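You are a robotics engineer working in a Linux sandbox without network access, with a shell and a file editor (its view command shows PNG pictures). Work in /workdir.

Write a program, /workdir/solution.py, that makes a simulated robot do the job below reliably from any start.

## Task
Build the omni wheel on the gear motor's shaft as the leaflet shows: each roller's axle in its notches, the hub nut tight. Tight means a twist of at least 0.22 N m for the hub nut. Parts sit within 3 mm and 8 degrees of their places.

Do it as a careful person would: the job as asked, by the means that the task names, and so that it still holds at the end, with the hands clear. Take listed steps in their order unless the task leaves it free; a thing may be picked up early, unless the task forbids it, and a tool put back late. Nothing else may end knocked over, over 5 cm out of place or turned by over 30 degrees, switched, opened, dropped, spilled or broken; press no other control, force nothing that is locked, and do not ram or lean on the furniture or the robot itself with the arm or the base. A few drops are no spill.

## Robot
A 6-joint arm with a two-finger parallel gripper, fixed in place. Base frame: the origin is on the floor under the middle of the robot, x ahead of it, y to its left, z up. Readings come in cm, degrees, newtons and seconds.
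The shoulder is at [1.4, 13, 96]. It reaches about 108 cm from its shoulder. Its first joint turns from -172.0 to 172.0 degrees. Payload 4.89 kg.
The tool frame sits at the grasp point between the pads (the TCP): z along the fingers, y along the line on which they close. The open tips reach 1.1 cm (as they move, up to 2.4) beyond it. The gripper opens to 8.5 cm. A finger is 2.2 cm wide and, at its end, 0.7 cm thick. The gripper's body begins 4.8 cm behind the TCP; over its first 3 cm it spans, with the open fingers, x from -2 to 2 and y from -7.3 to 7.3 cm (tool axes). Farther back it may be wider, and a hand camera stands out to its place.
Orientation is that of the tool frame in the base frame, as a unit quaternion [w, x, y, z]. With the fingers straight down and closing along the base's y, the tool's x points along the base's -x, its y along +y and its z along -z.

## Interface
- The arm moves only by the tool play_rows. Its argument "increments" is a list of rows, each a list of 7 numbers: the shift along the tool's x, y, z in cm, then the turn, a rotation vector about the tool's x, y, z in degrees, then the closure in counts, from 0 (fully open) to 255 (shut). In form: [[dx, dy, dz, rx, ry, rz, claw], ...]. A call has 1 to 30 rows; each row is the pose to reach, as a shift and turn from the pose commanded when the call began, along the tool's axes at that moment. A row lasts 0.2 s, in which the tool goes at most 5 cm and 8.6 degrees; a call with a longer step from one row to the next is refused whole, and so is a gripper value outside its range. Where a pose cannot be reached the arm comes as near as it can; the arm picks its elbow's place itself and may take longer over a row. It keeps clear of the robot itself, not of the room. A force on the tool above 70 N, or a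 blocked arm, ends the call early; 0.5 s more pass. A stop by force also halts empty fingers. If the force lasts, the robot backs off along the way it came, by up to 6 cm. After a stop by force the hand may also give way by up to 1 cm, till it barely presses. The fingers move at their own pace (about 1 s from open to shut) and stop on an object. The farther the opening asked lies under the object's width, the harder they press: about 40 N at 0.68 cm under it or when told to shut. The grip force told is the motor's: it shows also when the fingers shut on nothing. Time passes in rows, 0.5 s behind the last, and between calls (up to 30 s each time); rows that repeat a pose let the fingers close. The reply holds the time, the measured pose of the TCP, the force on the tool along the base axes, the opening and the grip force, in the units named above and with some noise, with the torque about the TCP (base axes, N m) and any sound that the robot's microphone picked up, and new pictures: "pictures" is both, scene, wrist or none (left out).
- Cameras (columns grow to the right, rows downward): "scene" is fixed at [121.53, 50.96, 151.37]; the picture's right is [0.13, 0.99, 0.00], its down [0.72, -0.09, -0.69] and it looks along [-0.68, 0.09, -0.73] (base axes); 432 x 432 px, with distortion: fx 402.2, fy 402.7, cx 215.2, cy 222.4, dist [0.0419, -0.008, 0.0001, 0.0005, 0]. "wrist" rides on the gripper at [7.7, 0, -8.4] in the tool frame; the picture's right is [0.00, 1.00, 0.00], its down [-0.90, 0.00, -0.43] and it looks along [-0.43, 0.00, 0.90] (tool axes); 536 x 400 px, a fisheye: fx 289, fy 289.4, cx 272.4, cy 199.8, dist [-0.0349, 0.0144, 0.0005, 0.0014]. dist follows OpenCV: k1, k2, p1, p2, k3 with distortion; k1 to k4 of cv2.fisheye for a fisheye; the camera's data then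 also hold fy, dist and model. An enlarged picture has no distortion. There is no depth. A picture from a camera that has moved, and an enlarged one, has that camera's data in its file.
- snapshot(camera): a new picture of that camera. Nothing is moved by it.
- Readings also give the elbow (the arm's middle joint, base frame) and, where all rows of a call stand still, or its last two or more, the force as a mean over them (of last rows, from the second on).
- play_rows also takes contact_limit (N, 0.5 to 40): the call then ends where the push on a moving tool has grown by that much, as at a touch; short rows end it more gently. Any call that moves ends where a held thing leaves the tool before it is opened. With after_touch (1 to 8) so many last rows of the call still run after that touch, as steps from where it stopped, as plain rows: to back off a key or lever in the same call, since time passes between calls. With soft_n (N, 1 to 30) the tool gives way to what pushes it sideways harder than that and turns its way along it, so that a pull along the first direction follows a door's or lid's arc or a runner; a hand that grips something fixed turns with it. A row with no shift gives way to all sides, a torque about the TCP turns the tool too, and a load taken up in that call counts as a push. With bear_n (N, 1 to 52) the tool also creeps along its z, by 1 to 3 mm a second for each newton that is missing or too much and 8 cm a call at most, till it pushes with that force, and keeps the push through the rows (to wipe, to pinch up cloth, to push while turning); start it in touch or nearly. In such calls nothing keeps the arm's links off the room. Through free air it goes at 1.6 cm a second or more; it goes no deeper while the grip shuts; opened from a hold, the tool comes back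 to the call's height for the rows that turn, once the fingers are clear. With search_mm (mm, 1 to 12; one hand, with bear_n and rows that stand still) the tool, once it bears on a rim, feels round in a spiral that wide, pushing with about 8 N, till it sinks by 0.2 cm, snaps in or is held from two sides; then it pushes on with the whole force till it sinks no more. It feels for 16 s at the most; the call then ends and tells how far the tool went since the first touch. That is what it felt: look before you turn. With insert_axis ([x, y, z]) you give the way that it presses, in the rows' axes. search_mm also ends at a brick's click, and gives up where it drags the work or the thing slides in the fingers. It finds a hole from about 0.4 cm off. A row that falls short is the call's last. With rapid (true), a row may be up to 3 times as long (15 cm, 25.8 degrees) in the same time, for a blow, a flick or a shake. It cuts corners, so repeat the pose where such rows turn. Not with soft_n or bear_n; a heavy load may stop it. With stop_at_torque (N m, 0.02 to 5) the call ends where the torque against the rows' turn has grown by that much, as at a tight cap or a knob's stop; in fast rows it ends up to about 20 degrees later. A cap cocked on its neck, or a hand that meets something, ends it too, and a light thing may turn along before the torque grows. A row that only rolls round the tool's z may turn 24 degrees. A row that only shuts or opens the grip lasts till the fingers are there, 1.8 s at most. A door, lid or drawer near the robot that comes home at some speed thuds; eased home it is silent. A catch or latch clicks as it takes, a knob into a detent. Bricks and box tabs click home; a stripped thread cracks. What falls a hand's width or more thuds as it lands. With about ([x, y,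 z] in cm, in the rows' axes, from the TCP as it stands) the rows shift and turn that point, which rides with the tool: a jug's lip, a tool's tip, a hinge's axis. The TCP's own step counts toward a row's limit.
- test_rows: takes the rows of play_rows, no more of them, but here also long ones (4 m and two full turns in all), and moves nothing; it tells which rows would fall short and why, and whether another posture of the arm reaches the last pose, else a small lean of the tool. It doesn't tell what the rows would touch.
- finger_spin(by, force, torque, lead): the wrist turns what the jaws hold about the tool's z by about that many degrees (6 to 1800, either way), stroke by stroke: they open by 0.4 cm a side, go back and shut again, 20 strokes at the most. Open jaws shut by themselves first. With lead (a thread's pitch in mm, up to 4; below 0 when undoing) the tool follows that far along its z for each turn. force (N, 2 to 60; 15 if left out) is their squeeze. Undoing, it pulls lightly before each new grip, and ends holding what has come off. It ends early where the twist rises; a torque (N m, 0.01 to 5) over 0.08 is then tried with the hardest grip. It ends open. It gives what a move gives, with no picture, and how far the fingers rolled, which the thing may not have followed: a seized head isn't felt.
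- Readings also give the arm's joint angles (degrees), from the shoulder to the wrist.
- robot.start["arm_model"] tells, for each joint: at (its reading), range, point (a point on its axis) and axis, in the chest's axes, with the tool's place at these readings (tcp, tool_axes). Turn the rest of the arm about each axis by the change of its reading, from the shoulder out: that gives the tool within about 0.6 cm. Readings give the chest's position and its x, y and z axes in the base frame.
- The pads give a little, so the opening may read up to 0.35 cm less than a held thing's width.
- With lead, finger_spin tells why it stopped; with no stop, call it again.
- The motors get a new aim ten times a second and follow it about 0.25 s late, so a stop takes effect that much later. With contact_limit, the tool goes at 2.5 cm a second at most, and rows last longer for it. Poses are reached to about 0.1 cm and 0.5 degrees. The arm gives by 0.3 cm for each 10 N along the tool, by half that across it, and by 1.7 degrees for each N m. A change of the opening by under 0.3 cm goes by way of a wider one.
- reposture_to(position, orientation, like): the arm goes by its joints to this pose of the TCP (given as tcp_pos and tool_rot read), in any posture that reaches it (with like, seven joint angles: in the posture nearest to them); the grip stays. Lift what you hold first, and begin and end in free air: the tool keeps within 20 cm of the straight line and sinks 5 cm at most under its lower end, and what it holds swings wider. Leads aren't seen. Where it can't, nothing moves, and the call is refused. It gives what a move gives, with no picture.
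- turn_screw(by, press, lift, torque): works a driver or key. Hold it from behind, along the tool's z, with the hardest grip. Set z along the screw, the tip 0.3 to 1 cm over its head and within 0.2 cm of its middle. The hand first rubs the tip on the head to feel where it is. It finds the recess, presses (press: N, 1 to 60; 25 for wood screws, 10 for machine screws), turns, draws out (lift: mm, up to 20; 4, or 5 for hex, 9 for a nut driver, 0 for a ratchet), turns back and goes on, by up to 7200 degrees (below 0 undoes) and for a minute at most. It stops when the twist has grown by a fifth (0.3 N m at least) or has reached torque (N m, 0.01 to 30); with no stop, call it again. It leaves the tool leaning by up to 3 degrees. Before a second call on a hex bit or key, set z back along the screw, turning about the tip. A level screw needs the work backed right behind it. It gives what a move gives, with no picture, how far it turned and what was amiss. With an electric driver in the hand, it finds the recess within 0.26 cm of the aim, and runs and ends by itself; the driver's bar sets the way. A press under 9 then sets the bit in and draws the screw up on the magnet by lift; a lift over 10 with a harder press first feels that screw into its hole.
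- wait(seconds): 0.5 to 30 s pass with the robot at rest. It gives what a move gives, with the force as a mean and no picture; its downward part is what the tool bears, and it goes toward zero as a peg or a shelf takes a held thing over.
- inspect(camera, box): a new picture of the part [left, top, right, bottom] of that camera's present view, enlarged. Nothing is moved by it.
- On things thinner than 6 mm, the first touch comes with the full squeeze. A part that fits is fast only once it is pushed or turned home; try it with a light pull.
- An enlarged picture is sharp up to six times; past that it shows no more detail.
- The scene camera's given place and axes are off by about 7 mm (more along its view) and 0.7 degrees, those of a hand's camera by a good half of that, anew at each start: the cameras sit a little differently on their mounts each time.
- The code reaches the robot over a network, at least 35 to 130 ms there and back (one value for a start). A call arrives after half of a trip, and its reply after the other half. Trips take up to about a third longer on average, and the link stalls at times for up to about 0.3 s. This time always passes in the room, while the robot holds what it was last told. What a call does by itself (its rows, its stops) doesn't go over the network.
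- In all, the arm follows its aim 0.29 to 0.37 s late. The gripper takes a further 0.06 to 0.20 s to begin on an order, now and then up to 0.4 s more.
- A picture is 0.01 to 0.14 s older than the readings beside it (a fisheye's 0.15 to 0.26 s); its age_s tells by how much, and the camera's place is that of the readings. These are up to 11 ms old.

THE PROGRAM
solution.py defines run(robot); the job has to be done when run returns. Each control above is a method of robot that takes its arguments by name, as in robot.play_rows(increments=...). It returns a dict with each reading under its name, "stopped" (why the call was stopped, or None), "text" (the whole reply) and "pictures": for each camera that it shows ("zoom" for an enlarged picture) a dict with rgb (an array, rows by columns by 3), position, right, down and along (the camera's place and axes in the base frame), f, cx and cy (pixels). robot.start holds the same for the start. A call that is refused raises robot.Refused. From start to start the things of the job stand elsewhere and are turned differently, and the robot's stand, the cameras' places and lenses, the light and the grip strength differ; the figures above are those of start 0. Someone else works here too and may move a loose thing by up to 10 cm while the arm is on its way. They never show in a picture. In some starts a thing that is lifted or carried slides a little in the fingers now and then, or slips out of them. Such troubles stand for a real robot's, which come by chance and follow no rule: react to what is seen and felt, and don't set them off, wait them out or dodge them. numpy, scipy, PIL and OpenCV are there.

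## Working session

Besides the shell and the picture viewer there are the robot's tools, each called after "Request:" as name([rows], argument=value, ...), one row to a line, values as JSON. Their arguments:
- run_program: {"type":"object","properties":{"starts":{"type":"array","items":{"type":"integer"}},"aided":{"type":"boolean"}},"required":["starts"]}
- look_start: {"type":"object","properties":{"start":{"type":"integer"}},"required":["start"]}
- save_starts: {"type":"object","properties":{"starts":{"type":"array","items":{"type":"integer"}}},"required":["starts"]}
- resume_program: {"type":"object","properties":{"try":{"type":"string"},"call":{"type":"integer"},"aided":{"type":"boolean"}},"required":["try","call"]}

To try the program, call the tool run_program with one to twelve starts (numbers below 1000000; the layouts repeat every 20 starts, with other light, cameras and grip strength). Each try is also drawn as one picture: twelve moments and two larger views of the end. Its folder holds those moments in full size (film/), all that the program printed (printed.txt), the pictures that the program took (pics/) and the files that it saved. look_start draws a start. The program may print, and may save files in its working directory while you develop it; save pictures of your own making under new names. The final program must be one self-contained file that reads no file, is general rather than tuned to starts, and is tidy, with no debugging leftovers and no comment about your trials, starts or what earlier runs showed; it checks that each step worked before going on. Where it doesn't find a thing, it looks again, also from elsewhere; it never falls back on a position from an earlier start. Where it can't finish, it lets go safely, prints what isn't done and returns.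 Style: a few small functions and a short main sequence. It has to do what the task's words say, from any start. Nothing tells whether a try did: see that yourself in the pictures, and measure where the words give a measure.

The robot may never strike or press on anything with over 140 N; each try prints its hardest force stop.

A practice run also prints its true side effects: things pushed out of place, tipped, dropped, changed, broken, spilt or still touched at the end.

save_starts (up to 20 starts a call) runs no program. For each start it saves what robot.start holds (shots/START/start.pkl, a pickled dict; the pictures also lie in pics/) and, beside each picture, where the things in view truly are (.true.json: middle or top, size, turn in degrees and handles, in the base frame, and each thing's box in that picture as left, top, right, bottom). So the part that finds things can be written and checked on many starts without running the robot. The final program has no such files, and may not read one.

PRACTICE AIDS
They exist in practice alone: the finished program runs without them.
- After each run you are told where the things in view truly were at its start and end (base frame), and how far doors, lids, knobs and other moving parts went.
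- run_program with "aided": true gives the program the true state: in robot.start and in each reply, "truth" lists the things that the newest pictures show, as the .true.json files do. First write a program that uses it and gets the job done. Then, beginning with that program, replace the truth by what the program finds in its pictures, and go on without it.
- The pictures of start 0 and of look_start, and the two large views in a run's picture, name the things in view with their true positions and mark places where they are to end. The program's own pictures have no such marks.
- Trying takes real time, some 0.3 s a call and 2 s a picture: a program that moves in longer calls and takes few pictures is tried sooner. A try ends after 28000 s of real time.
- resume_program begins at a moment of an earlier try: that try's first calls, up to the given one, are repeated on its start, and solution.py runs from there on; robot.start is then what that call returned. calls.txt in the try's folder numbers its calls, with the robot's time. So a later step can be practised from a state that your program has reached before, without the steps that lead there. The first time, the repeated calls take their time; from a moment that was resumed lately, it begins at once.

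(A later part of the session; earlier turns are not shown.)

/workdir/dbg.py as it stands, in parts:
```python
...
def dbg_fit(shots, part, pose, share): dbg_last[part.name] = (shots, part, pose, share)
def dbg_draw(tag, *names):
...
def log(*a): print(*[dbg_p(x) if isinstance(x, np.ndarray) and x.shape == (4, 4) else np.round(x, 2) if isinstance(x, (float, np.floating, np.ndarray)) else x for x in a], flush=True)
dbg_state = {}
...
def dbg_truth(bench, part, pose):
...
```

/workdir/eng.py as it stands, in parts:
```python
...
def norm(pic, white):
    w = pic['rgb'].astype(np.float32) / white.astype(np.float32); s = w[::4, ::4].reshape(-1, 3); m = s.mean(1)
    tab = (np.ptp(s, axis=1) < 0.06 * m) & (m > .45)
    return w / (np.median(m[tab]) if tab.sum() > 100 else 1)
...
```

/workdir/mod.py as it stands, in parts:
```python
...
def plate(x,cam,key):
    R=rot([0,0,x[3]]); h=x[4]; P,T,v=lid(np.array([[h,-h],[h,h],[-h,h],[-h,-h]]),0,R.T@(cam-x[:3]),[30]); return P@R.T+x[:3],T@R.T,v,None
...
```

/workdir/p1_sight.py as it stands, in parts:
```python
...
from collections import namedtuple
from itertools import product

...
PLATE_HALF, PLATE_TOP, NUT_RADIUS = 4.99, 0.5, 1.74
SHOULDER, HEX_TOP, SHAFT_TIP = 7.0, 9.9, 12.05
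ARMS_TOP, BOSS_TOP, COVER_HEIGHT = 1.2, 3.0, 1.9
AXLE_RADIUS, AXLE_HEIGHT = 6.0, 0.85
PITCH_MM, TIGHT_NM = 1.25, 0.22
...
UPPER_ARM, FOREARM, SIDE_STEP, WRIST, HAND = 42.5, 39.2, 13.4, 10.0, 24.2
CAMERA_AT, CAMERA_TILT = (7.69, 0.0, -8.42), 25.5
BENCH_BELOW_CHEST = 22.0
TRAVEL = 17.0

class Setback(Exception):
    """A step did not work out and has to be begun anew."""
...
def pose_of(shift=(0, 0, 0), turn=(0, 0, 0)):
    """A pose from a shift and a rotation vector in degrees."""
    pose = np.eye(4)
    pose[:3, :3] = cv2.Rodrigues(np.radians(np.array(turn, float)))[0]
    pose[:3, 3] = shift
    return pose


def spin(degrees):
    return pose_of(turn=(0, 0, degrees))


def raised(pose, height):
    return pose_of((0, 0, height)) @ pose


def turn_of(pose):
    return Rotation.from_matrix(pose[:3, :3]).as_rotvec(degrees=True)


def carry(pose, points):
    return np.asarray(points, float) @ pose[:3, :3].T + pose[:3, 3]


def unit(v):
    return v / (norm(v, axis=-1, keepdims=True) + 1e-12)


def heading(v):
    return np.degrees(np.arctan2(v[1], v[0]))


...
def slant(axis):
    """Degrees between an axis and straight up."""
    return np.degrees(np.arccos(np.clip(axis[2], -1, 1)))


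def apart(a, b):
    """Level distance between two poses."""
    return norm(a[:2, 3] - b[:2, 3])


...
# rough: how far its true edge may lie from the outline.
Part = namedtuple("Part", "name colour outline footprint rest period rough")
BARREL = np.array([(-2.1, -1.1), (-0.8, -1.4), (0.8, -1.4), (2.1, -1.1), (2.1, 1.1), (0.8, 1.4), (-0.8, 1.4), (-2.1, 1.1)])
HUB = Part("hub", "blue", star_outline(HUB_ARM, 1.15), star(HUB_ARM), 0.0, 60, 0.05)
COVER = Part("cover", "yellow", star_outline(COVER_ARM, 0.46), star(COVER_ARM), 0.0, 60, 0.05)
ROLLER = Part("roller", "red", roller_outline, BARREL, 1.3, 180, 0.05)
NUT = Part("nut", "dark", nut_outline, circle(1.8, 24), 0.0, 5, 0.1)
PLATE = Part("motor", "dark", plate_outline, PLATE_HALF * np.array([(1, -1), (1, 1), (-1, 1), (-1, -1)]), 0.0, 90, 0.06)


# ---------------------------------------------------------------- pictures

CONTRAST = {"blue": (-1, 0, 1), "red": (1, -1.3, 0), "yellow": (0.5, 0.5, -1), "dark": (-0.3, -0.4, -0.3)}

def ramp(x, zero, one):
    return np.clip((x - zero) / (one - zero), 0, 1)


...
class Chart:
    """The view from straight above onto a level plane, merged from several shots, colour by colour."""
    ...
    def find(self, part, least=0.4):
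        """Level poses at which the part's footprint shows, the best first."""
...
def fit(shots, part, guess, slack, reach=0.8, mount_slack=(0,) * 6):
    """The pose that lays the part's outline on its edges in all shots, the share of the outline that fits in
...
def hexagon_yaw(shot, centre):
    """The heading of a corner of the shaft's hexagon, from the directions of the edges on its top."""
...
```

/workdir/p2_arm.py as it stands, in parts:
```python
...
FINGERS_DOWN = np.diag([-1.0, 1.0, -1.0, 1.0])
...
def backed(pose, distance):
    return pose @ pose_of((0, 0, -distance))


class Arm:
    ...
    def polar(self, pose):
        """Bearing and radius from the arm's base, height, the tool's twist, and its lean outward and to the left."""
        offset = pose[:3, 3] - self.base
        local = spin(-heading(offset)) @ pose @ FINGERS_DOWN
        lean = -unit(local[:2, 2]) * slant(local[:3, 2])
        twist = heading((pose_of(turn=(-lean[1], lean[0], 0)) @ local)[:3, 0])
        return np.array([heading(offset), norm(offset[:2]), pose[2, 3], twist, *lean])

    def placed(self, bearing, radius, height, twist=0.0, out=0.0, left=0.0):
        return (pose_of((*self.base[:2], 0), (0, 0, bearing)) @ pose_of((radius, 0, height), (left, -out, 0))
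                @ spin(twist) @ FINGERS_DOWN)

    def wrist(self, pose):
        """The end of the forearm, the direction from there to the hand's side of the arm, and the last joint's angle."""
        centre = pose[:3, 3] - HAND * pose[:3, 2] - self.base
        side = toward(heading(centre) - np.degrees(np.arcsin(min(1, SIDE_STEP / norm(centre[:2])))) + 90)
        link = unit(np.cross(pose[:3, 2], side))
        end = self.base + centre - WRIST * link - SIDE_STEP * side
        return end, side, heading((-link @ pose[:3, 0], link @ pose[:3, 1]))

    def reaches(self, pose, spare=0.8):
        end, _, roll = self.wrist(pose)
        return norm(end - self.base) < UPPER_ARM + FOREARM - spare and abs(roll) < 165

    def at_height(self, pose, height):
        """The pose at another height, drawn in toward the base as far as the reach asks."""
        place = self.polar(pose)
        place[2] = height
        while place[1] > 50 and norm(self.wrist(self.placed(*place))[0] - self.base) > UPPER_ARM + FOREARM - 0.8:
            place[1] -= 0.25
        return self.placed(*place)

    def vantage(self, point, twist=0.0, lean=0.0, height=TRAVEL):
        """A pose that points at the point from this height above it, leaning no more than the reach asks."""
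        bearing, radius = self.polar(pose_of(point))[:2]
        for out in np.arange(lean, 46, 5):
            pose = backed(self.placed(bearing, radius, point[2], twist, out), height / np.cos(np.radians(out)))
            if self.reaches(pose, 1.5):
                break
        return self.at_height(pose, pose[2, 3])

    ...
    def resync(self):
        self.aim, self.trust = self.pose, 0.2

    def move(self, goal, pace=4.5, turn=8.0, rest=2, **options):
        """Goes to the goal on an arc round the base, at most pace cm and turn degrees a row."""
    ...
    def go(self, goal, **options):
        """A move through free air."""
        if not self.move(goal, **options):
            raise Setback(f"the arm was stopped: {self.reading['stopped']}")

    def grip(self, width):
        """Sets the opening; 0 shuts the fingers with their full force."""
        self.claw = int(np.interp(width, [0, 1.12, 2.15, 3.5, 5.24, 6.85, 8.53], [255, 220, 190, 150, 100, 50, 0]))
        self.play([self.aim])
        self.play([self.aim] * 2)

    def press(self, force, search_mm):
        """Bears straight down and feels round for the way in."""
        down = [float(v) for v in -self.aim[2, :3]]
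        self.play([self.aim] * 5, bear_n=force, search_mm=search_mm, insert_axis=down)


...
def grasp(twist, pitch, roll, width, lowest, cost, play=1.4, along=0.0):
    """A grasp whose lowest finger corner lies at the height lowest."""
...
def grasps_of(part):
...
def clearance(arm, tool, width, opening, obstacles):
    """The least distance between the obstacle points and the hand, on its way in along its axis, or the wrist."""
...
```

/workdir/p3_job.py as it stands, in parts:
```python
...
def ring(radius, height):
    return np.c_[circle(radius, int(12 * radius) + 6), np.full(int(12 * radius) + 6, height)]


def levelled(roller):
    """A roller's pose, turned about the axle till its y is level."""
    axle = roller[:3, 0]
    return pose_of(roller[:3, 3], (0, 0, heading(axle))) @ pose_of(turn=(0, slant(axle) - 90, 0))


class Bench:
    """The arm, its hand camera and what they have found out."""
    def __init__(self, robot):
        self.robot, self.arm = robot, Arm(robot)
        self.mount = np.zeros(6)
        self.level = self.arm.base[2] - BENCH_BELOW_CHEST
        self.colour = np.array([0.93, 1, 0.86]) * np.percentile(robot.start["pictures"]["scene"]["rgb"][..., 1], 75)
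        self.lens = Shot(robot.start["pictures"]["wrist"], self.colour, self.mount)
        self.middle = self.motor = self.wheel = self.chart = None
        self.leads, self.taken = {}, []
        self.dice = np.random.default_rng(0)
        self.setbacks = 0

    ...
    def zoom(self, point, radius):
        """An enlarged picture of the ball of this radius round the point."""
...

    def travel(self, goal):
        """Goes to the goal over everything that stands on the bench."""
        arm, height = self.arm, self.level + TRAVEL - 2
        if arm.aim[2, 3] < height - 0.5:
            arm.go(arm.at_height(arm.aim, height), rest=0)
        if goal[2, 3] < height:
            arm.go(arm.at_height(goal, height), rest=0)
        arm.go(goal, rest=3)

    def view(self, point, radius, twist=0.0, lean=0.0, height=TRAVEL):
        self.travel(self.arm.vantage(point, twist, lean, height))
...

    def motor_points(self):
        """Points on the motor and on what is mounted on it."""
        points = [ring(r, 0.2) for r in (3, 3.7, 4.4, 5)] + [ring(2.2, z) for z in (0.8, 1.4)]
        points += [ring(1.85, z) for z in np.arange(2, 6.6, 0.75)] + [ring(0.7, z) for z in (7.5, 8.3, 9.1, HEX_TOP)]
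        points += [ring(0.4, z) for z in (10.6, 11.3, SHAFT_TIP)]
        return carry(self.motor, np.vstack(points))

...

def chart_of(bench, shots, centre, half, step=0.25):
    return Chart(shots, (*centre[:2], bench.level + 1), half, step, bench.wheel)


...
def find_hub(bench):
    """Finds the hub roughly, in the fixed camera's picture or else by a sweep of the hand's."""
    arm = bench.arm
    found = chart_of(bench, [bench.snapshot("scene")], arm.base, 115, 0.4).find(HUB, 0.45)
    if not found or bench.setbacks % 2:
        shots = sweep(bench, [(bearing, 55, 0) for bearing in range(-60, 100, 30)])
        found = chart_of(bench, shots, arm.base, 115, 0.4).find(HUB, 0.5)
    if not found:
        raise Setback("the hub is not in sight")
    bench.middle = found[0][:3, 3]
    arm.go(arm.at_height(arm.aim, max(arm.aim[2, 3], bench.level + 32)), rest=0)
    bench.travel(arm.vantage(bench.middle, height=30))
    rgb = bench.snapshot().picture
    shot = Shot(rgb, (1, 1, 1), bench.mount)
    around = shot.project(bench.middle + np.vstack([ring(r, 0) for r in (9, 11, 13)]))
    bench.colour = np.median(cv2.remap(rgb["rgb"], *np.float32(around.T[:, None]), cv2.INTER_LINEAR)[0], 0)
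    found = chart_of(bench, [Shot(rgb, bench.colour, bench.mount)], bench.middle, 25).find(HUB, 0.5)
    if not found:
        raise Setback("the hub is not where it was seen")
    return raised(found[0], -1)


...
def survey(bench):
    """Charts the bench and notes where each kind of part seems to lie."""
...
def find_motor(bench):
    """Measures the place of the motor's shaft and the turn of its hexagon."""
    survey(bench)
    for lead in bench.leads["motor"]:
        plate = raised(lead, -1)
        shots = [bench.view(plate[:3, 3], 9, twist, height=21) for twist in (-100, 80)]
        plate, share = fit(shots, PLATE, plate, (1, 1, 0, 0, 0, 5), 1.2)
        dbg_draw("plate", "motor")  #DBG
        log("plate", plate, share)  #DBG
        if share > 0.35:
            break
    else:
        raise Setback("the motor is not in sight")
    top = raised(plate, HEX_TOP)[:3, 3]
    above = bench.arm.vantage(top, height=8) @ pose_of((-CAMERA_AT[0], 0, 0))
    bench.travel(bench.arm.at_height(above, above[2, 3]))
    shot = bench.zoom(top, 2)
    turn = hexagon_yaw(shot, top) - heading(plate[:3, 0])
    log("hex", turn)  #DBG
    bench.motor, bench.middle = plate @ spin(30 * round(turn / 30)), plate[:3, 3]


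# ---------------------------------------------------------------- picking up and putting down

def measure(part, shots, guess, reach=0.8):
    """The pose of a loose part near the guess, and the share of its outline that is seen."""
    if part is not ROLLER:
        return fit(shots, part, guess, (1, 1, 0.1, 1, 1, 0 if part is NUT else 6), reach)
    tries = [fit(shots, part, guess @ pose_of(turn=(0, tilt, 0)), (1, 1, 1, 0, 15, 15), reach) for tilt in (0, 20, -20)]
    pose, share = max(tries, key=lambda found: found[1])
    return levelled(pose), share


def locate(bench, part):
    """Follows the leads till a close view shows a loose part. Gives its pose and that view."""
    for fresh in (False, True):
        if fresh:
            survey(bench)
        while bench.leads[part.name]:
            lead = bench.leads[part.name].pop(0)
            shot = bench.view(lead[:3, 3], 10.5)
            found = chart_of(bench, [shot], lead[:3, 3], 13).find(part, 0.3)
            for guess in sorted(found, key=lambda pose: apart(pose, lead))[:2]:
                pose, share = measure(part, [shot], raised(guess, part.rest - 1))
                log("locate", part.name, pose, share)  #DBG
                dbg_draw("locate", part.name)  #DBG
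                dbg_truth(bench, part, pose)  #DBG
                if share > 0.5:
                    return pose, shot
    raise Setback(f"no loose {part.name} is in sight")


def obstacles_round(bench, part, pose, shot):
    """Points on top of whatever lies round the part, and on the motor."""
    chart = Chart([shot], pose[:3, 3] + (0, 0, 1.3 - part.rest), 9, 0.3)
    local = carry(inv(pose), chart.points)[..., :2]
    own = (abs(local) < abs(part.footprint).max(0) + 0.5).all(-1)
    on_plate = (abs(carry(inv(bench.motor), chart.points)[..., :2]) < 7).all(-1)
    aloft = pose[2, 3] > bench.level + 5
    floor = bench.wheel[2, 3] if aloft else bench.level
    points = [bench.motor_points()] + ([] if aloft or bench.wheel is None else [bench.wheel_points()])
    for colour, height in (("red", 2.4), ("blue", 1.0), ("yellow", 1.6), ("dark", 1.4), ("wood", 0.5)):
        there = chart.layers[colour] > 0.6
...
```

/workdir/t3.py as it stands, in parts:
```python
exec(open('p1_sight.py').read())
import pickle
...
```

View /workdir/v/a.png

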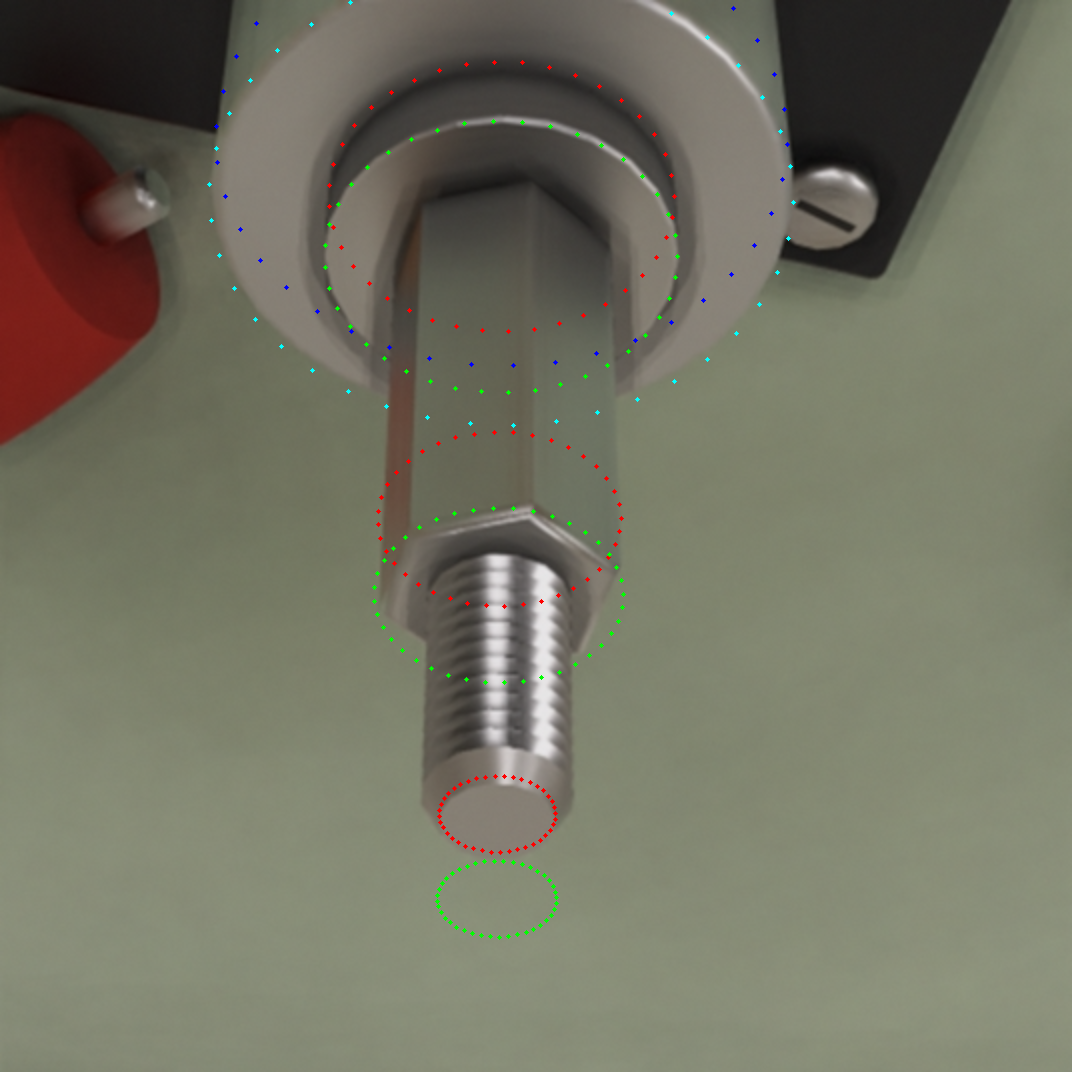

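```bash
cd /workdir && python3 - <<'E'
s=open('p1_sight.py').read()
s=s.replace('SHOULDER, HEX_TOP, SHAFT_TIP = 7.0, 9.9, 12.05','SHOULDER, HEX_TOP, SHAFT_TIP = 7.6, 10.5, 12.1')
open('p1_sight.py','w').write(s)
s=open('p3_job.py').read()
s=s[:s.index('# ---------------------------------------------------------------- picking up')]
s=s.replace('''        self.middle = self.motor = self.wheel = self.chart = None
''','''        self.middle = self.motor = self.wheel = self.chart = None
        self.held = self.hold = None
''')
a=s.index('    def motor_points'); b=s.index('def chart_of')
s=s[:a]+'''    def fixtures(self, with_wheel=True):
        """Points on the motor and on the wheel."""
        rings = [(r, 0.2) for r in (3, 3.7, 4.4, 5)] + [(2.2, 0.8), (2.2, 1.4)] + [(1.85, z) for z in np.linspace(2, 7, 7)]
        rings += [(1.1, SHOULDER), (0.7, 8.5), (0.7, 9.5), (0.7, HEX_TOP), (0.4, 11.3), (0.4, SHAFT_TIP)]
        if with_wheel and self.wheel is not None:
            rings += [(r, SHOULDER + z) for r in (3.5, 5.5, 7.4) for z in (-0.4, 1, 2.2)]
        return carry(self.motor, np.vstack([ring(*size) for size in rings]))

    def hiding(self, tool, point):
        """How much the motor and the wheel are in the way of the camera's sight of the point: 0 to 1."""
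        points = self.fixtures(point[2] < self.level + 5) - point
        points = points[points[:, 2] > 2]
        if not len(points):
            return 0.0
        return ramp(norm(np.cross(points, unit(carry(tool, CAMERA_AT) - point)), axis=1).min(), 3, 0.5)


'''+s[b:]
s=s.replace('''    above = bench.arm.vantage(top, height=8) @ pose_of((-CAMERA_AT[0], 0, 0))
    bench.travel(bench.arm.at_height(above, above[2, 3]))
    shot = bench.zoom(top, 2)
    turn = hexagon_yaw(shot, top) - heading(plate[:3, 0])
    log("hex", turn)  #DBG
    bench.motor, bench.middle = plate @ spin(30 * round(turn / 30)), plate[:3, 3]
''','''    bench.travel(bench.arm.vantage(top, 100, height=6) @ pose_of((-CAMERA_AT[0], 0, 0)))
    bench.motor, bench.middle = pose_of(plate[:3, 3], (0, 0, hexagon_yaw(bench.zoom(top, 2), top))), plate[:3, 3]
    log("hex", heading((inv(plate) @ bench.motor)[:3, 0]), bench.arm.polar(plate)[:2])  #DBG
''')
s+='''# ---------------------------------------------------------------- picking up and putting down

def measure(part, shots, guess, reach=0.8):
    """The pose of a loose part near the guess, and the share of its outline that is seen."""
    if part is not ROLLER:
        return fit(shots, part, guess, (1, 1, 0.2, 1, 1, 0 if part is NUT else 6), reach)
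    tries = [fit(shots, part, guess @ pose_of(turn=(0, tilt, 0)), (1, 1, 1, 0, 15, 15), reach) for tilt in (0, 20, -20)]
    pose, share = max(tries, key=lambda found: found[1])
    dbg_fit(shots, part, pose, share)  #DBG
    return levelled(pose), share


def follow(bench, part, lead):
    """Looks closely at a lead. Gives the pose of the part there, or near it, and the picture; else None."""
    point = lead[:3, 3]
    twist = min((0, 50, -50, 100, -100, 140, -140),
                key=lambda twist: bench.hiding(bench.arm.vantage(point, twist), point) + abs(twist) / 500)
    shot = bench.view(point, 10.5, twist)
    chart = chart_of(bench, [shot], point, 13)
    for guess in sorted(chart.find(part, 0.3), key=lambda pose: apart(pose, lead))[:1]:
        pose, share = measure(part, [shot], raised(guess, part.rest - 1))
        log("locate", part.name, pose, share)  #DBG
        dbg_draw("locate", part.name)  #DBG
        dbg_truth(bench, part, pose)  #DBG
        if share > 0.5 and apart(pose, lead) < 4:
            return pose, shot
    return None


def locate(bench, part):
    """Follows the leads, then those of a new survey, till a loose part is found."""
    for fresh in (False, True):
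        if fresh:
            survey(bench)
        while bench.leads[part.name]:
            found = follow(bench, part, bench.leads[part.name].pop(0))
            if found:
                return found
    raise Setback(f"no loose {part.name} is in sight")


def obstacles_round(bench, part, pose, shot):
    """Points on top of whatever lies round the part, and on the motor."""
    chart = Chart([shot], pose[:3, 3] + (0, 0, 1.3 - part.rest), 9, 0.3)
    beyond = (abs(carry(inv(pose), chart.points)[..., :2]) - abs(part.footprint).max(0)).max(-1)
    off_plate = abs(carry(inv(bench.plate), chart.points)[..., :2]).max(-1) > PLATE_HALF + 1
    aloft = pose[2, 3] > bench.level + 5
    floor = bench.level + (SHOULDER if aloft else 0)
    points = [bench.fixtures(not aloft)]
    for colour, height in (("red", 2.4), ("blue", 1.0), ("yellow", 1.6), ("dark", 1.3), ("wood", 0.5)):
        there = np.uint8((chart.layers[colour] > 0.6) & (beyond > 0.4 if colour == part.colour else True))
        if colour == "dark":
            there = cv2.morphologyEx(there * (off_plate & (beyond > 0.4)), cv2.MORPH_OPEN, np.ones((5, 5)))
        points.append(np.c_[chart.points[there > 0][:, :2], np.full(there.sum(), floor + height)])
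    return np.vstack(points)


def choose_grasp(bench, part, pose, obstacles):
    """The grasp within reach that keeps best clear of the obstacles; after setbacks the choice varies."""
    arm, rated = bench.arm, []
    for option in grasps_of(part):
        tool = pose @ option.tool
        if slant(-tool[:3, 2]) < 56 and arm.reaches(tool) and arm.reaches(backed(tool, 3)):
            luck = bench.dice.uniform(0, 0.4 * bench.setbacks)
            rated.append((option.cost + (arm.polar(tool)[3] / 180) ** 2 + luck, option))
    least, best = np.inf, None
    for cost, option in sorted(rated, key=lambda entry: entry[0]):
        if cost < least:
            tool = pose @ option.tool
            cost += 8 * max(0, 0.45 - clearance(arm, tool, option.width, option.opening, obstacles))
            cost += bench.hiding(backed(tool, READY), pose[:3, 3])
            least, best = (cost, option) if cost < least else (least, best)
    if best is None:
        raise Setback(f"the {part.name} is out of reach")
    log("grasp", least, best.tool @ FINGERS_DOWN, best.opening, clearance(arm, pose @ best.tool, best.width, best.opening, obstacles))  #DBG
    return best


def approach(bench, part, pose, shot):
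    """Brings the open hand before the part and measures it again from there. Gives its pose and the grasp."""
    arm, obstacles = bench.arm, obstacles_round(bench, part, pose, shot)
    for _ in range(3):
        chosen = choose_grasp(bench, part, pose, obstacles)
        tool = pose @ chosen.tool
        bench.travel(arm.drawn_in(backed(tool, max(READY, (bench.level + TRAVEL - 2 - tool[2, 3]) / -tool[2, 2]))), rest=0)
        arm.go(arm.drawn_in(backed(tool, READY)), pace=2.5, rest=3)
        close = bench.zoom(pose[:3, 3], 9 if part in STARS else 4.5)
        before, (pose, share) = pose, measure(part, [shot, close], pose, 0.5)
        log("close", pose, share)  #DBG
        dbg_draw("close", part.name)  #DBG
        dbg_truth(bench, part, pose)  #DBG
        if share < 0.3:
            raise Setback(f"the {part.name} is not where it was")
        if norm(before[:3, 3] - pose[:3, 3]) < 0.35 and norm(turn_of(inv(before) @ pose)) < 7:
            break
    return pose, chosen


def pick(bench, part, pose, shot):
    """Takes the part up and lifts it clear of the things on the bench."""
    arm = bench.arm
    bench.leads[part.name].insert(0, pose)
    pose, chosen = approach(bench, part, pose, shot)
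    tool = pose @ chosen.tool
    arm.grip(chosen.opening)
    arm.go(backed(tool, 3), pace=1.5, rest=1)
    arm.move(tool, pace=0.5, contact_limit=8)
    if norm(arm.pose[:3, 3] - tool[:3, 3]) > 0.7:
        raise Setback(f"the fingers met something above the {part.name}")
    arm.grip(0)
    log("gripped", arm.width, inv(tool) @ arm.pose)  #DBG
    if not -0.45 < arm.width - chosen.width < 0.3:
        raise Setback(f"the fingers missed the {part.name}")
    bench.leads[part.name].pop(0)
    bench.held, bench.hold = part, inv(arm.pose) @ pose
    if part is ROLLER:
        bench.hold = FINGERS_DOWN @ levelled(FINGERS_DOWN @ bench.hold)
    arm.go(arm.drawn_in(backed(arm.aim, 4.5 / -tool[2, 2])), pace=1.5, rest=0)


def check_hold(bench):
    """Measures how the held part now sits in the fingers."""
    part, pose = bench.held, bench.arm.pose @ bench.hold
    if bench.arm.width < 1.5:
        raise Setback(f"the {part.name} has slipped out")
    slack = {"roller": (0.5, 0.2, 0.5, 0, 10, 3), "nut": (0.3, 0.3, 0.3, 3, 3, 0)}.get(part.name, (0.5, 0.5, 0.5, 5, 5, 5))
    pose, share = fit([bench.zoom(pose[:3, 3], 8 if part in STARS else 4)], part, pose, slack, 0.7)
    log("hold", inv(bench.hold) @ inv(bench.arm.pose) @ pose, share)  #DBG
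    dbg_draw("hold", part.name)  #DBG
    dbg_truth(bench, part, pose)  #DBG
    if share > 0.25:
        bench.hold = inv(bench.arm.pose) @ pose


def convey(bench, goal):
    """Carries the held part to the tool pose goal: low over the bench, and high only to pass the motor."""
    arm, part, axis = bench.arm, bench.held, bench.motor[:2, 3]
    keep_off = (2.2 if bench.wheel is None else 7.4) + max(abs(part.footprint).max(), 4.6) + 1.2
    start, end = arm.aim @ bench.hold, goal @ bench.hold
    path = np.linspace(start[:2, 3], end[:2, 3], 60)
    gaps = norm(path - axis, axis=1)
    high = bench.level + SHAFT_TIP + 1.2 + part.rest
    if gaps.min() < min(keep_off, gaps[0] - 0.3) or start[2, 3] > bench.level + SHOULDER:
        if start[2, 3] < bench.level + SHOULDER:
            beside = axis + keep_off * unit(path[np.argmax(gaps < keep_off)] - axis)
            arm.go(arm.drawn_in(pose_of((*(beside - path[0]), 0)) @ arm.aim), pace=3, rest=0)
        arm.go(arm.drawn_in(raised(arm.aim, max(0, high - start[2, 3]))), pace=3, rest=0)
        arm.go(arm.drawn_in(raised(goal, max(0, high - end[2, 3]))), pace=3, rest=0)
    arm.go(arm.drawn_in(goal), pace=2, rest=3)


def release(bench):
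    """Opens the fingers a little, draws them back and opens them wide."""
    arm = bench.arm
    arm.grip(min(arm.width + 0.9, 8.53))
    bench.held = None
    arm.go(arm.drawn_in(backed(arm.aim, 2)), pace=1, rest=0)
    arm.go(arm.drawn_in(backed(arm.aim, 5)), pace=2.5, rest=0)
    arm.grip(8.53)


def free_spot(bench, near, radius):
    """The nearest bare place on the bench that is within easy reach and will not lie under the wheel."""
    points = bench.chart.points[..., :2]
    room = cv2.distanceTransform(np.uint8(bench.chart.layers["bench"] > 0.7), cv2.DIST_L2, 5) * bench.chart.step
    for spot in bench.taken:
        room = np.minimum(room, norm(points - spot, axis=-1) - 3)
    lack = (np.maximum(radius + 3.5 - room, 0) + np.maximum(radius + 13 - norm(points - bench.motor[:2, 3], axis=-1), 0)
            + np.maximum(norm(points - bench.arm.base[:2], axis=-1) - 86, 0))
    cost = norm(points - near, axis=-1) + 12 * lack + 1000 * (room < radius)
    bench.taken.append(points[np.unravel_index(cost.argmin(), cost.shape)])
    return bench.taken[-1]


def set_aside(bench):
    """Puts the held part down on a free spot, from where it can be taken straight from above."""
    arm, part = bench.arm, bench.held
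    now = arm.aim @ bench.hold
    spot = free_spot(bench, now[:2, 3], abs(part.footprint).max())
    turn = heading(spot - arm.base[:2]) - heading(now[:3, 3] - arm.base)
    place = pose_of((*spot, bench.level + part.rest), (0, 0, heading(now[:3, 0]) + turn))
    convey(bench, raised(place, 4.5) @ inv(bench.hold))
    check_hold(bench)
    arm.go(raised(place, 1.5) @ inv(bench.hold), pace=1.5, rest=0)
    arm.move(raised(place, -0.5) @ inv(bench.hold), pace=0.3, contact_limit=3)
    log("aside", place, inv(place) @ arm.pose @ bench.hold)  #DBG
    bench.leads[part.name].insert(0, place)
    release(bench)


def tool_for(bench, seats, lean):
    """Of seats that serve equally, the one that the held part is best brought to; None if all need more lean."""
    arm, rated = bench.arm, []
    for seat in seats:
        tool = seat @ inv(bench.hold)
        if slant(-tool[:3, 2]) < lean and arm.reaches(raised(tool, 2), 0.4):
            twist, out = arm.polar(tool)[3:5]
            rated.append(((twist / 90) ** 2 + (slant(-tool[:3, 2]) - 0.5 * out) / 2 + apart(tool, arm.aim) / 20, seat))
    return min(rated, key=lambda entry: entry[0])[1] if rated else None


def fetch(bench, part, seats, lean, found=None):
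    """Takes a part up so that it can be put on one of the seats, by way of the bench if need be. Gives that seat."""
    for _ in range(3):
        pick(bench, part, *(found or locate(bench, part)))
        seat = tool_for(bench, seats, lean)
        if seat is not None and (part is not ROLLER or abs(bench.hold[0, 0]) > 0.9):
            return seat
        set_aside(bench)
        found = None
    raise Setback(f"the {part.name} cannot be taken from above")


def insert(bench, seat, hover, force):
    """Lowers the held part onto its seat from this height above it, and keeps hold of it."""
    arm, part = bench.arm, bench.held

    def gap():
        return (arm.pose @ bench.hold)[2, 3] - seat[2, 3]

    convey(bench, raised(seat, hover) @ inv(bench.hold))
    for _ in range(4):
        check_hold(bench)
        arm.go(arm.drawn_in(raised(seat, hover - 0.6) @ inv(bench.hold)), pace=0.5, turn=3)
        arm.move(raised(seat, -0.4) @ inv(bench.hold), pace=0.3, contact_limit=force)
        log("down", inv(seat) @ arm.pose @ bench.hold)  #DBG
        if gap() > 0.2 and arm.width > 1.5:
            arm.press(force + 2, 3)
            log("pressed", inv(seat) @ arm.pose @ bench.hold)  #DBG
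        if gap() < 0.2:
            return
        arm.go(arm.drawn_in(raised(arm.aim, hover - gap())), pace=1, rest=3)
    raise Setback(f"the {part.name} does not go into its place")


# ---------------------------------------------------------------- the steps of the job

def clear_motor(bench):
    """Moves the parts that would come to lie under the wheel."""
    for part, radius in ((ROLLER, 13), (NUT, 10)):
        while near := [lead for lead in bench.leads[part.name] if apart(lead, bench.motor) < radius]:
            lead = max(near, key=lambda lead: apart(lead, bench.motor))
            bench.leads[part.name] = [other for other in bench.leads[part.name] if other is not lead]
            found = follow(bench, part, lead)
            if found:
                pick(bench, part, *found)
                set_aside(bench)


def view_wheel(bench):
    return [bench.view(raised(bench.motor, SHOULDER + 1)[:3, 3], 10, twist, height=11) for twist in (-50, 50)]


def seated(shots, part, seat, slack):
    """The part's measured pose if it sits on the seat, else None."""
    pose, share = fit(shots, part, seat, slack, 0.7)
    off = inv(seat) @ pose
    log("seated?", part.name, off, share)  #DBG
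    return pose if share > 0.4 and norm(off[:3, 3]) < 0.25 and norm(turn_of(off)) < 6 else None


def mount_hub(bench):
    seats = [raised(bench.motor, SHOULDER) @ spin(60 * k) for k in range(6)]
    seat = fetch(bench, HUB, seats, 55)
    insert(bench, seat, SHAFT_TIP + 1.2 - SHOULDER, 6)
    release(bench)
    bench.wheel = seated(view_wheel(bench), HUB, seat, (0.3, 0.3, 1, 2, 2, 5))
    dbg_draw("wheel", "hub")  #DBG
    if bench.wheel is None:
        raise Setback("the hub does not sit on the shaft")


def check_rollers(bench):
    """Gives the slots without a well seated roller, and a roller that lies astray on the wheel, if any."""
    shots = view_wheel(bench)
    wheel = seated(shots, HUB, bench.wheel, (0.2, 0.2, 0.2, 2, 2, 4))
    bench.wheel = bench.wheel if wheel is None else wheel
    slots = [bench.wheel @ spin(30 + 60 * k) @ pose_of((AXLE_RADIUS, 0, AXLE_HEIGHT), (0, 0, 90)) for k in range(6)]
    chart = Chart(shots[:1], bench.wheel[:3, 3] + (0, 0, 1.5), 12)
    empty, stray = list(range(6)), None
    for guess in chart.find(ROLLER, 0.3):
        k = np.argmin([apart(guess, slot) for slot in slots])
        if apart(guess, slots[k]) < 1 and k in empty and seated(shots, ROLLER, slots[k], (0.3, 0.3, 0.5, 0, 6, 6)) is not None:
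            empty.remove(k)
            dbg_truth(bench, ROLLER, slots[k])  #DBG
            continue
        pose, share = measure(ROLLER, shots, guess)
        log("stray?", pose, share)  #DBG
        if share > 0.4 and pose[2, 3] > bench.wheel[2, 3]:
            stray = pose, shots[0]
    dbg_draw("rollers", "hub", "roller")  #DBG
    return [slots[k] for k in empty], stray


def mount_rollers(bench):
    for _ in range(10):
        empty, stray = check_rollers(bench)
        if not empty:
            return
        seats = [slot @ spin(flip) @ pose_of(turn=(roll, 0, 0)) for slot in empty for flip in (0, 180) for roll in (0, 4, -4)]
        insert(bench, fetch(bench, ROLLER, seats, 13, stray), 2.6, 3)
        release(bench)
    raise Setback("a roller does not stay in its notches")


def mount_cover(bench):
    seats = [bench.wheel @ pose_of((0, 0, ARMS_TOP), (0, 0, 60 * k)) for k in range(6)]
    seat = fetch(bench, COVER, seats, 55)
    insert(bench, seat, SHAFT_TIP + 1.2 - SHOULDER - ARMS_TOP, 6)
    release(bench)
    pose = seated(view_wheel(bench), COVER, seat, (0.3, 0.3, 1, 2, 2, 5))
    dbg_draw("cover", "cover")  #DBG
    dbg_truth(bench, COVER, seat)  #DBG
    if pose is None:
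        raise Setback("the cover does not sit on the hub")


def mount_nut(bench):
    arm = bench.arm
    seats = [pose_of((*bench.wheel[:2, 3], bench.level + SHAFT_TIP - 0.1), (0, 0, yaw)) for yaw in range(0, 360, 15)]
    seat = fetch(bench, NUT, seats, 4)
    insert(bench, seat, 1.6, 4)
    log('calls', dbg_state['calls'])  #DBG
    for _ in range(4):
        arm.reading = bench.robot.finger_spin(by=1500, torque=0.3, lead=PITCH_MM)
        arm.resync()
        print(arm.reading['text'])  #DBG
        log(inv(seat) @ arm.pose @ bench.hold)  #DBG
    release(bench)
    view_wheel(bench)


def recover(bench):
    """After a setback: puts down what is held and brings the open hand up."""
    arm = bench.arm
    arm.resync()
    if bench.held is not None and arm.width > 1.5:
        set_aside(bench)
    else:
        release(bench)


def persist(bench, step, tries=8):
    """Does a step, anew after each setback. Gives None when it is done, else the last setback."""
    trouble = None
    for bench.setbacks in range(tries):
        try:
            if trouble:
                recover(bench)
            step(bench)
            return None
        except Setback as setback:
            trouble = setback
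            log("SETBACK", step.__name__, trouble, dbg_state['calls'])  #DBG
    return trouble


def run(robot):
    bench = Bench(robot)
    for step in (calibrate, find_motor, clear_motor, mount_hub, mount_rollers, mount_cover, mount_nut):
        log("STEP", step.__name__, dbg_state.get('calls'))  #DBG
        trouble = persist(bench, step, 3)
        if trouble:
            print("Not done:", step.__name__, trouble)
            return
'''
s=s.replace('''    def travel(self, goal):''','''    def travel(self, goal, rest=3):''').replace('''        arm.go(goal, rest=3)

    def view''','''        arm.go(goal, rest=rest)

    def view''')
s=s.replace('self.middle = self.motor = ','self.middle = self.plate = self.motor = ').replace("    top = raised(plate, HEX_TOP)[:3, 3]\n","    bench.plate, top = plate, raised(plate, HEX_TOP)[:3, 3]\n")
s=s.replace('arm.at_height(arm.aim, height)','arm.drawn_in(raised(arm.aim, height - arm.aim[2, 3]))').replace('arm.at_height(goal, height)','arm.drawn_in(raised(goal, height - goal[2, 3]))')
s=s.replace('arm.at_height(arm.aim, max(arm.aim[2, 3], bench.level + 32))','arm.drawn_in(raised(arm.aim, max(0, bench.level + 32 - arm.aim[2, 3])))')
open('p3_job.py','w').write(s)
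s=open('p2_arm.py').read()
s=s.replace('''    def at_height(self, pose, height):
        """The pose at another height, drawn in toward the base as far as the reach asks."""
        place = self.polar(pose)
        place[2] = height
        while place[1] > 50 and norm(self.wrist(self.placed(*place))[0] - self.base) > UPPER_ARM + FOREARM - 0.8:''','''    def drawn_in(self, pose):
        """The pose, brought toward the base as far as the reach asks."""
        place = self.polar(pose)
        while place[1] > 50 and norm(self.wrist(self.placed(*place))[0] - self.base) > UPPER_ARM + FOREARM - 0.4:''')
s=s.replace('self.at_height(pose, pose[2, 3])','self.drawn_in(pose)')
open('p2_arm.py','w').write(s)
s=open('p1_sight.py').read()
s=s.replace('TRAVEL = 17.0','TRAVEL, READY = 17.0, 6.0').replace('''

# ---------------------------------------------------------------- pictures''','''STARS = (HUB, COVER)


# ---------------------------------------------------------------- pictures''').replace('0.0, 90, 0.06)\n\nSTARS','0.0, 90, 0.06)\nSTARS')
s=s.replace('Part = namedtuple("Part", "name colour outline footprint rest period rough")','Part = make_dataclass("Part", "name colour outline footprint rest period rough".split(), eq=False)').replace('from itertools','from dataclasses import make_dataclass\nfrom itertools')
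open('p1_sight.py','w').write(s)
E
cat > mk.sh <<'E'
cd /workdir; cat p1_sight.py p2_arm.py p3_job.py $1 dbg.py > solution.py && python3 -c "import solution"
E
sh mk.sh; grep -n at_height solution.py
```

```text
(no output)
```

Request:
run_program(starts=[0,6], aided=true)

```text
start 0: the program ran to its end; ended at 1028 s after 470 calls; force stops 0; side effects: none; picture: runs/009_start0/film.png
truly, at the start (base frame, cm): notched hub middle [37.0, 71.1, 75.5], turned -128.0 degrees; hub cover middle [72.7, 74.7, 74.9], turned -103.0 degrees; roller middle [52.5, 59.0, 75.3], turned -148.0 degrees; roller middle [43.8, 48.7, 76.1], turned -30.0 degrees; roller middle [27.2, 52.4, 75.3], turned -21.0 degrees; roller middle [75.6, 62.0, 75.3], turned -54.0 degrees; roller middle [56.6, 74.0, 75.3], turned -42.0 degrees; roller middle [85.2, 51.3, 75.3], turned 52.0 degrees; hub nut middle [72.1, 47.1, 74.8], turned -109.0 degrees
truly, at the end (base frame, cm): notched hub middle [53.0, 66.8, 83.1], turned -180.0 degrees; hub cover middle [53.0, 66.8, 83.8], turned -120.0 degrees; roller middle [47.0, 66.7, 82.4], turned -180.0 degrees; roller middle [56.0, 72.1, 82.4], turned -120.0 degrees; roller middle [50.1, 61.5, 82.4], turned 60.0 degrees; roller middle [59.0, 66.8, 82.4], turned 1.0 degrees; roller middle [49.9, 72.0, 82.4], turned -60.0 degrees; roller middle [56.0, 61.6, 82.4], turned 121.0 degrees; hub nut middle [52.8, 66.2, 86.4], turned 113.0 degrees; roller board middle [49.6, 52.2, 74.5], turned 4.0 degrees; leaflet middle [54.5, 98.1, 87.3], turned 10.0 degrees; laser scanner middle [19.5, 72.8, 75.9], turned 0.0 degrees; thumb nut middle [18.5, 63.8, 74.8], turned -90.0 degrees; thumb nut middle [18.5, 57.8, 74.8],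 turned -90.0 degrees; thumb nut middle [18.5, 51.8, 74.8], turned -90.0 degrees
0 1.3
close [72.06 47.13 73.94 | 0.0 0.6 0.2] 0.99
      truth err [-0.03  0.02 -0.06] yaw -1.0 tilt 0
   t=728 ['contact_limit'] stopped: None F [-0.6, -0.6, 0.4] miss [-0.02 -0.02 -0.09 | -0.0 -0.1 0.3]
gripped 3.61 [-0.03 0.02 -0.07 | -0.0 0.2 0.1]
hold [0.10 0.12 -0.11 | -0.0 0.6 -1.1] 0.75
      truth err [-0.03  0.13 -0.15] yaw -1.2 tilt 1
   t=742 ['contact_limit'] stopped: stopped in row 6: the force on the tool changed by as much as was asked; the commanded pose now lies on the row's line, as far along as the tool got F [-0.3, -0.2, -0.7] miss [0.02 -0.06 -0.38 | 0.1 -0.2 0.1]
down [0.02 -0.07 -0.02 | -0.1 -0.2 0.0]
calls 456
time_s: 811.7
tcp_pos: [52.94, 66.78, 89.12]
tool_rot: [-0.009, 0.82, 0.572, 0.012]
ft_force: [-0.2, -0.1, 0.0]
mean force: [-0.01, 0.1, 0.16]
wrist_torque: [0.0, -0.01, -0.04]
width: 5.3
grip_force: 0.0
joint angles: [45.2, 49.1, 0.0, 56.9, 107.5, 89.3, 155.4]
elbow: [28.14, 23.37, 123.96]
chest position: [0.0, -0.01, 95.99]
chest axes: [[1.0, 0.0, 0.0], [0.0, 1.0, 0.0], [0.0, 0.0, 1.0]]
fingers rolled: 1070.0
strokes: 7
[-0.03 -0.07 0.36 | -170.2 1.9 -1.9]
time_s: 878.6
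tcp_pos: [52.94, 66.66, 89.09]
tool_rot: [-0.005, 0.818, 0.575, 0.008]
ft_force: [-0.6, -0.1, -0.6]
mean force: [-0.01, -0.1, 0.29]
wrist_torque: [-0.04, 0.02, -0.02]
width: 5.12
grip_force: 0.1
joint angles: [45.3, 49.3, 0.0, 56.3, 106.7, 89.6, 155.1]
elbow: [28.32, 23.5, 123.89]
chest position: [0.0, -0.01, 95.99]
chest axes: [[1.0, 0.0, 0.0], [0.0, 1.0, 0.0], [0.0, 0.0, 1.0]]
fingers rolled: 900.0
strokes: 6
[-0.11 -0.20 0.33 | -169.8 1.4 -1.5]
time_s: 945.7
tcp_pos: [52.99, 66.74, 89.12]
tool_rot: [-0.002, 0.817, 0.576, 0.006]
ft_force: [0.3, -0.8, -0.5]
mean force: [-0.21, -0.09, -0.01]
wrist_torque: [0.02, -0.02, 0.01]
width: 5.06
grip_force: 0.0
joint angles: [45.4, 49.7, 0.0, 55.6, 106.0, 89.9, 155.0]
elbow: [28.18, 23.69, 123.79]
chest position: [0.0, -0.01, 95.99]
chest axes: [[1.0, 0.0, 0.0], [0.0, 1.0, 0.0], [0.0, 0.0, 1.0]]
fingers rolled: 900.0
strokes: 6
[-0.04 -0.17 0.36 | -169.7 1.2 -1.2]
time_s: 1012.3
tcp_pos: [52.93, 66.75, 89.29]
tool_rot: [0.003, 0.816, 0.578, 0.006]
ft_force: [0.1, 0.1, 0.2]
mean force: [-0.35, 0.34, 0.32]
wrist_torque: [0.0, 0.03, 0.01]
width: 5.04
grip_force: 0.0
joint angles: [45.6, 49.7, 0.0, 55.3, 105.6, 90.5, 154.8]
elbow: [28.14, 23.44, 123.45]
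chest position: [0.0, -0.01, 95.99]
chest axes: [[1.0, 0.0, 0.0], [0.0, 1.0, 0.0], [0.0, 0.0, 1.0]]
fingers rolled: 900.0
strokes: 6
[-0.08 -0.16 0.53 | -169.4 1.1 -0.6]

start 6: the program ran to its end; ended at 521 s after 327 calls; force stops 0; side effects: none; picture: runs/009_start6/film.png
truly, at the start (base frame, cm): notched hub middle [69.1, 28.5, 75.5], turned 86.0 degrees; hub cover middle [97.2, 0.6, 74.9], turned -177.0 degrees; roller middle [52.0, 23.9, 75.3], turned -49.0 degrees; roller middle [76.6, 10.3, 75.9], turned -60.0 degrees; roller middle [52.1, 19.9, 75.3], turned -29.0 degrees; roller middle [61.1, 9.7, 76.2], turned -81.0 degrees; roller middle [79.4, 2.8, 75.5], turned 134.0 degrees; roller middle [88.9, -13.2, 75.3], turned -57.0 degrees; hub nut middle [91.5, 15.5, 74.8], turned 102.0 degrees
truly, at the end (base frame, cm): notched hub middle [81.2, 13.3, 83.1], turned 75.0 degrees; hub cover middle [97.2, 0.6, 74.9], turned -177.0 degrees; roller middle [85.4, 9.1, 82.4], turned -45.0 degrees; roller middle [82.7, 19.1, 82.4], turned -105.0 degrees; roller middle [56.0, 22.5, 75.4], turned -78.0 degrees; roller middle [76.9, 17.5, 82.4], turned -45.0 degrees; roller middle [86.9, 14.9, 82.4], turned -165.0 degrees; roller middle [79.5, 7.6, 82.4], turned -105.0 degrees; stop cap middle [44.0, 37.7, 75.2], turned -45.0 degrees; top deck middle [49.9, 51.6, 76.7], turned -45.0 degrees; thumb nut middle [54.7, 35.6, 74.8], turned -135.0 degrees; stereo camera middle [38.7, 33.8, 75.3], turned -45.0 degrees; thumb nut middle [50.4, 31.3, 74.8], turned -135.0 degrees; camera mast middle [31.2, 42.8, 79.9], turned -45.0 degrees; laser scanner middle [61.7, 41.2, 75.9], turned -45.0 degrees; thumb nut middle [46.2, 27.1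, 74.8], turned -135.0 degrees
roller [0.01 0.01 -0.05 | 0.7 -1.1 -0.0] 0.84
      truth err [ 0.09 -0.03  0.15] yaw -1.0 tilt 15
seated? roller [0.03 0.07 -0.11 | 0.3 -0.0 -0.0] 0.82
      truth err [0.07 0.12 0.18] yaw -1.0 tilt 15
locate roller [51.77 19.28 75.16 | 69.1 3.0 -0.0] 1.0
      truth err [ 0.07 -0.02 -0.14] yaw -1.9 tilt 180
grasp 1.01 [0.28 -0.41 1.94 | 2.1 9.8 12.2] 3.8 0.6
close [51.78 19.28 75.16 | 69.1 3.1 0.0] 0.0
      truth err [-4.22 -3.22 -0.24] yaw 57.1 tilt 141
SETBACK mount_rollers the roller is not where it was 294
seated? hub [0.04 -0.03 -0.08 | 0.1 -0.2 -0.3] 0.92
seated? roller [0.06 -0.01 -0.11 | 0.0 0.4 0.0] 0.76
      truth err [-0.05 -0.1   0.06] yaw -0.9 tilt 15
seated? roller [-0.10 0.05 -0.05 | 0.1 0.1 0.0] 0.79
      truth err [ 0.03 -0.06  0.06] yaw -0.9 tilt 15
seated? roller [0.02 -0.01 -0.09 | 0.3 -0.1 -0.0] 0.95
      truth err [ 0.09 -0.13  0.07] yaw -0.9 tilt 15
seated? roller [0.01 0.03 -0.10 | 0.0 -1.0 -0.0] 0.81
      truth err [0.1  0.12 0.07] yaw -0.9 tilt 15
seated? roller [0.02 -0.03 -0.08 | -0.1 0.6 -0.0] 0.82
      truth err [ 0.12 -0.02  0.07] yaw -0.9 tilt 15
locate roller [56.16 22.48 75.24 | 11.0 1.1 -0.0] 0.96
      truth err [ 0.16 -0.02 -0.16] yaw -1.0 tilt 141
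locate roller [43.90 37.50 76.72 | 44.8 66.5 0.0] 0.92
      truth err [-12.1   15.     1.32] yaw 32.8 tilt 141
grasp 1.36 [-0.55 0.00 1.63 | 0.0 -20.0 0.0] 3.8 1.43
close [44.00 37.61 75.87 | 42.9 84.5 -0.0] 0.21
      truth err [-12.    15.11   0.47] yaw 30.9 tilt 141
SETBACK mount_rollers the roller is not where it was 311
seated? hub [0.01 0.01 0.02 | -0.0 0.0 0.0] 0.9
seated? roller [0.01 0.01 -0.06 | 0.3 -0.1 -0.0] 0.89
      truth err [ 0.09 -0.12  0.09] yaw -0.9 tilt 15
seated? roller [0.06 -0.01 -0.12 | 0.1 0.1 0.0] 0.78
      truth err [-0.05 -0.09  0.08] yaw -0.9 tilt 15
seated? roller [-0.11 0.05 -0.04 | 0.3 -0.4 -0.0] 0.84
      truth err [ 0.03 -0.05  0.08] yaw -0.9 tilt 15
seated? roller [0.02 0.04 -0.11 | -0.0 -0.9 0.0] 0.85
      truth err [0.1  0.13 0.09] yaw -0.9 tilt 15
seated? roller [0.02 -0.02 -0.07 | 0.2 0.3 0.0] 0.79
      truth err [ 0.12 -0.01  0.09] yaw -0.9 tilt 15
locate roller [43.85 37.48 76.71 | 60.1 66.5 0.0] 0.92
      truth err [-12.15  14.98   1.31] yaw 48.1 tilt 141
grasp 1.34 [-0.55 0.00 1.63 | 0.0 -20.0 0.0] 3.8 1.45
close [43.97 37.56 75.92 | 41.3 82.5 0.0] 0.2
      truth err [-12.03  15.06   0.52] yaw 29.3 tilt 141
SETBACK mount_rollers the roller is not where it was 327
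Not done: mount_rollers the roller is not where it was
```

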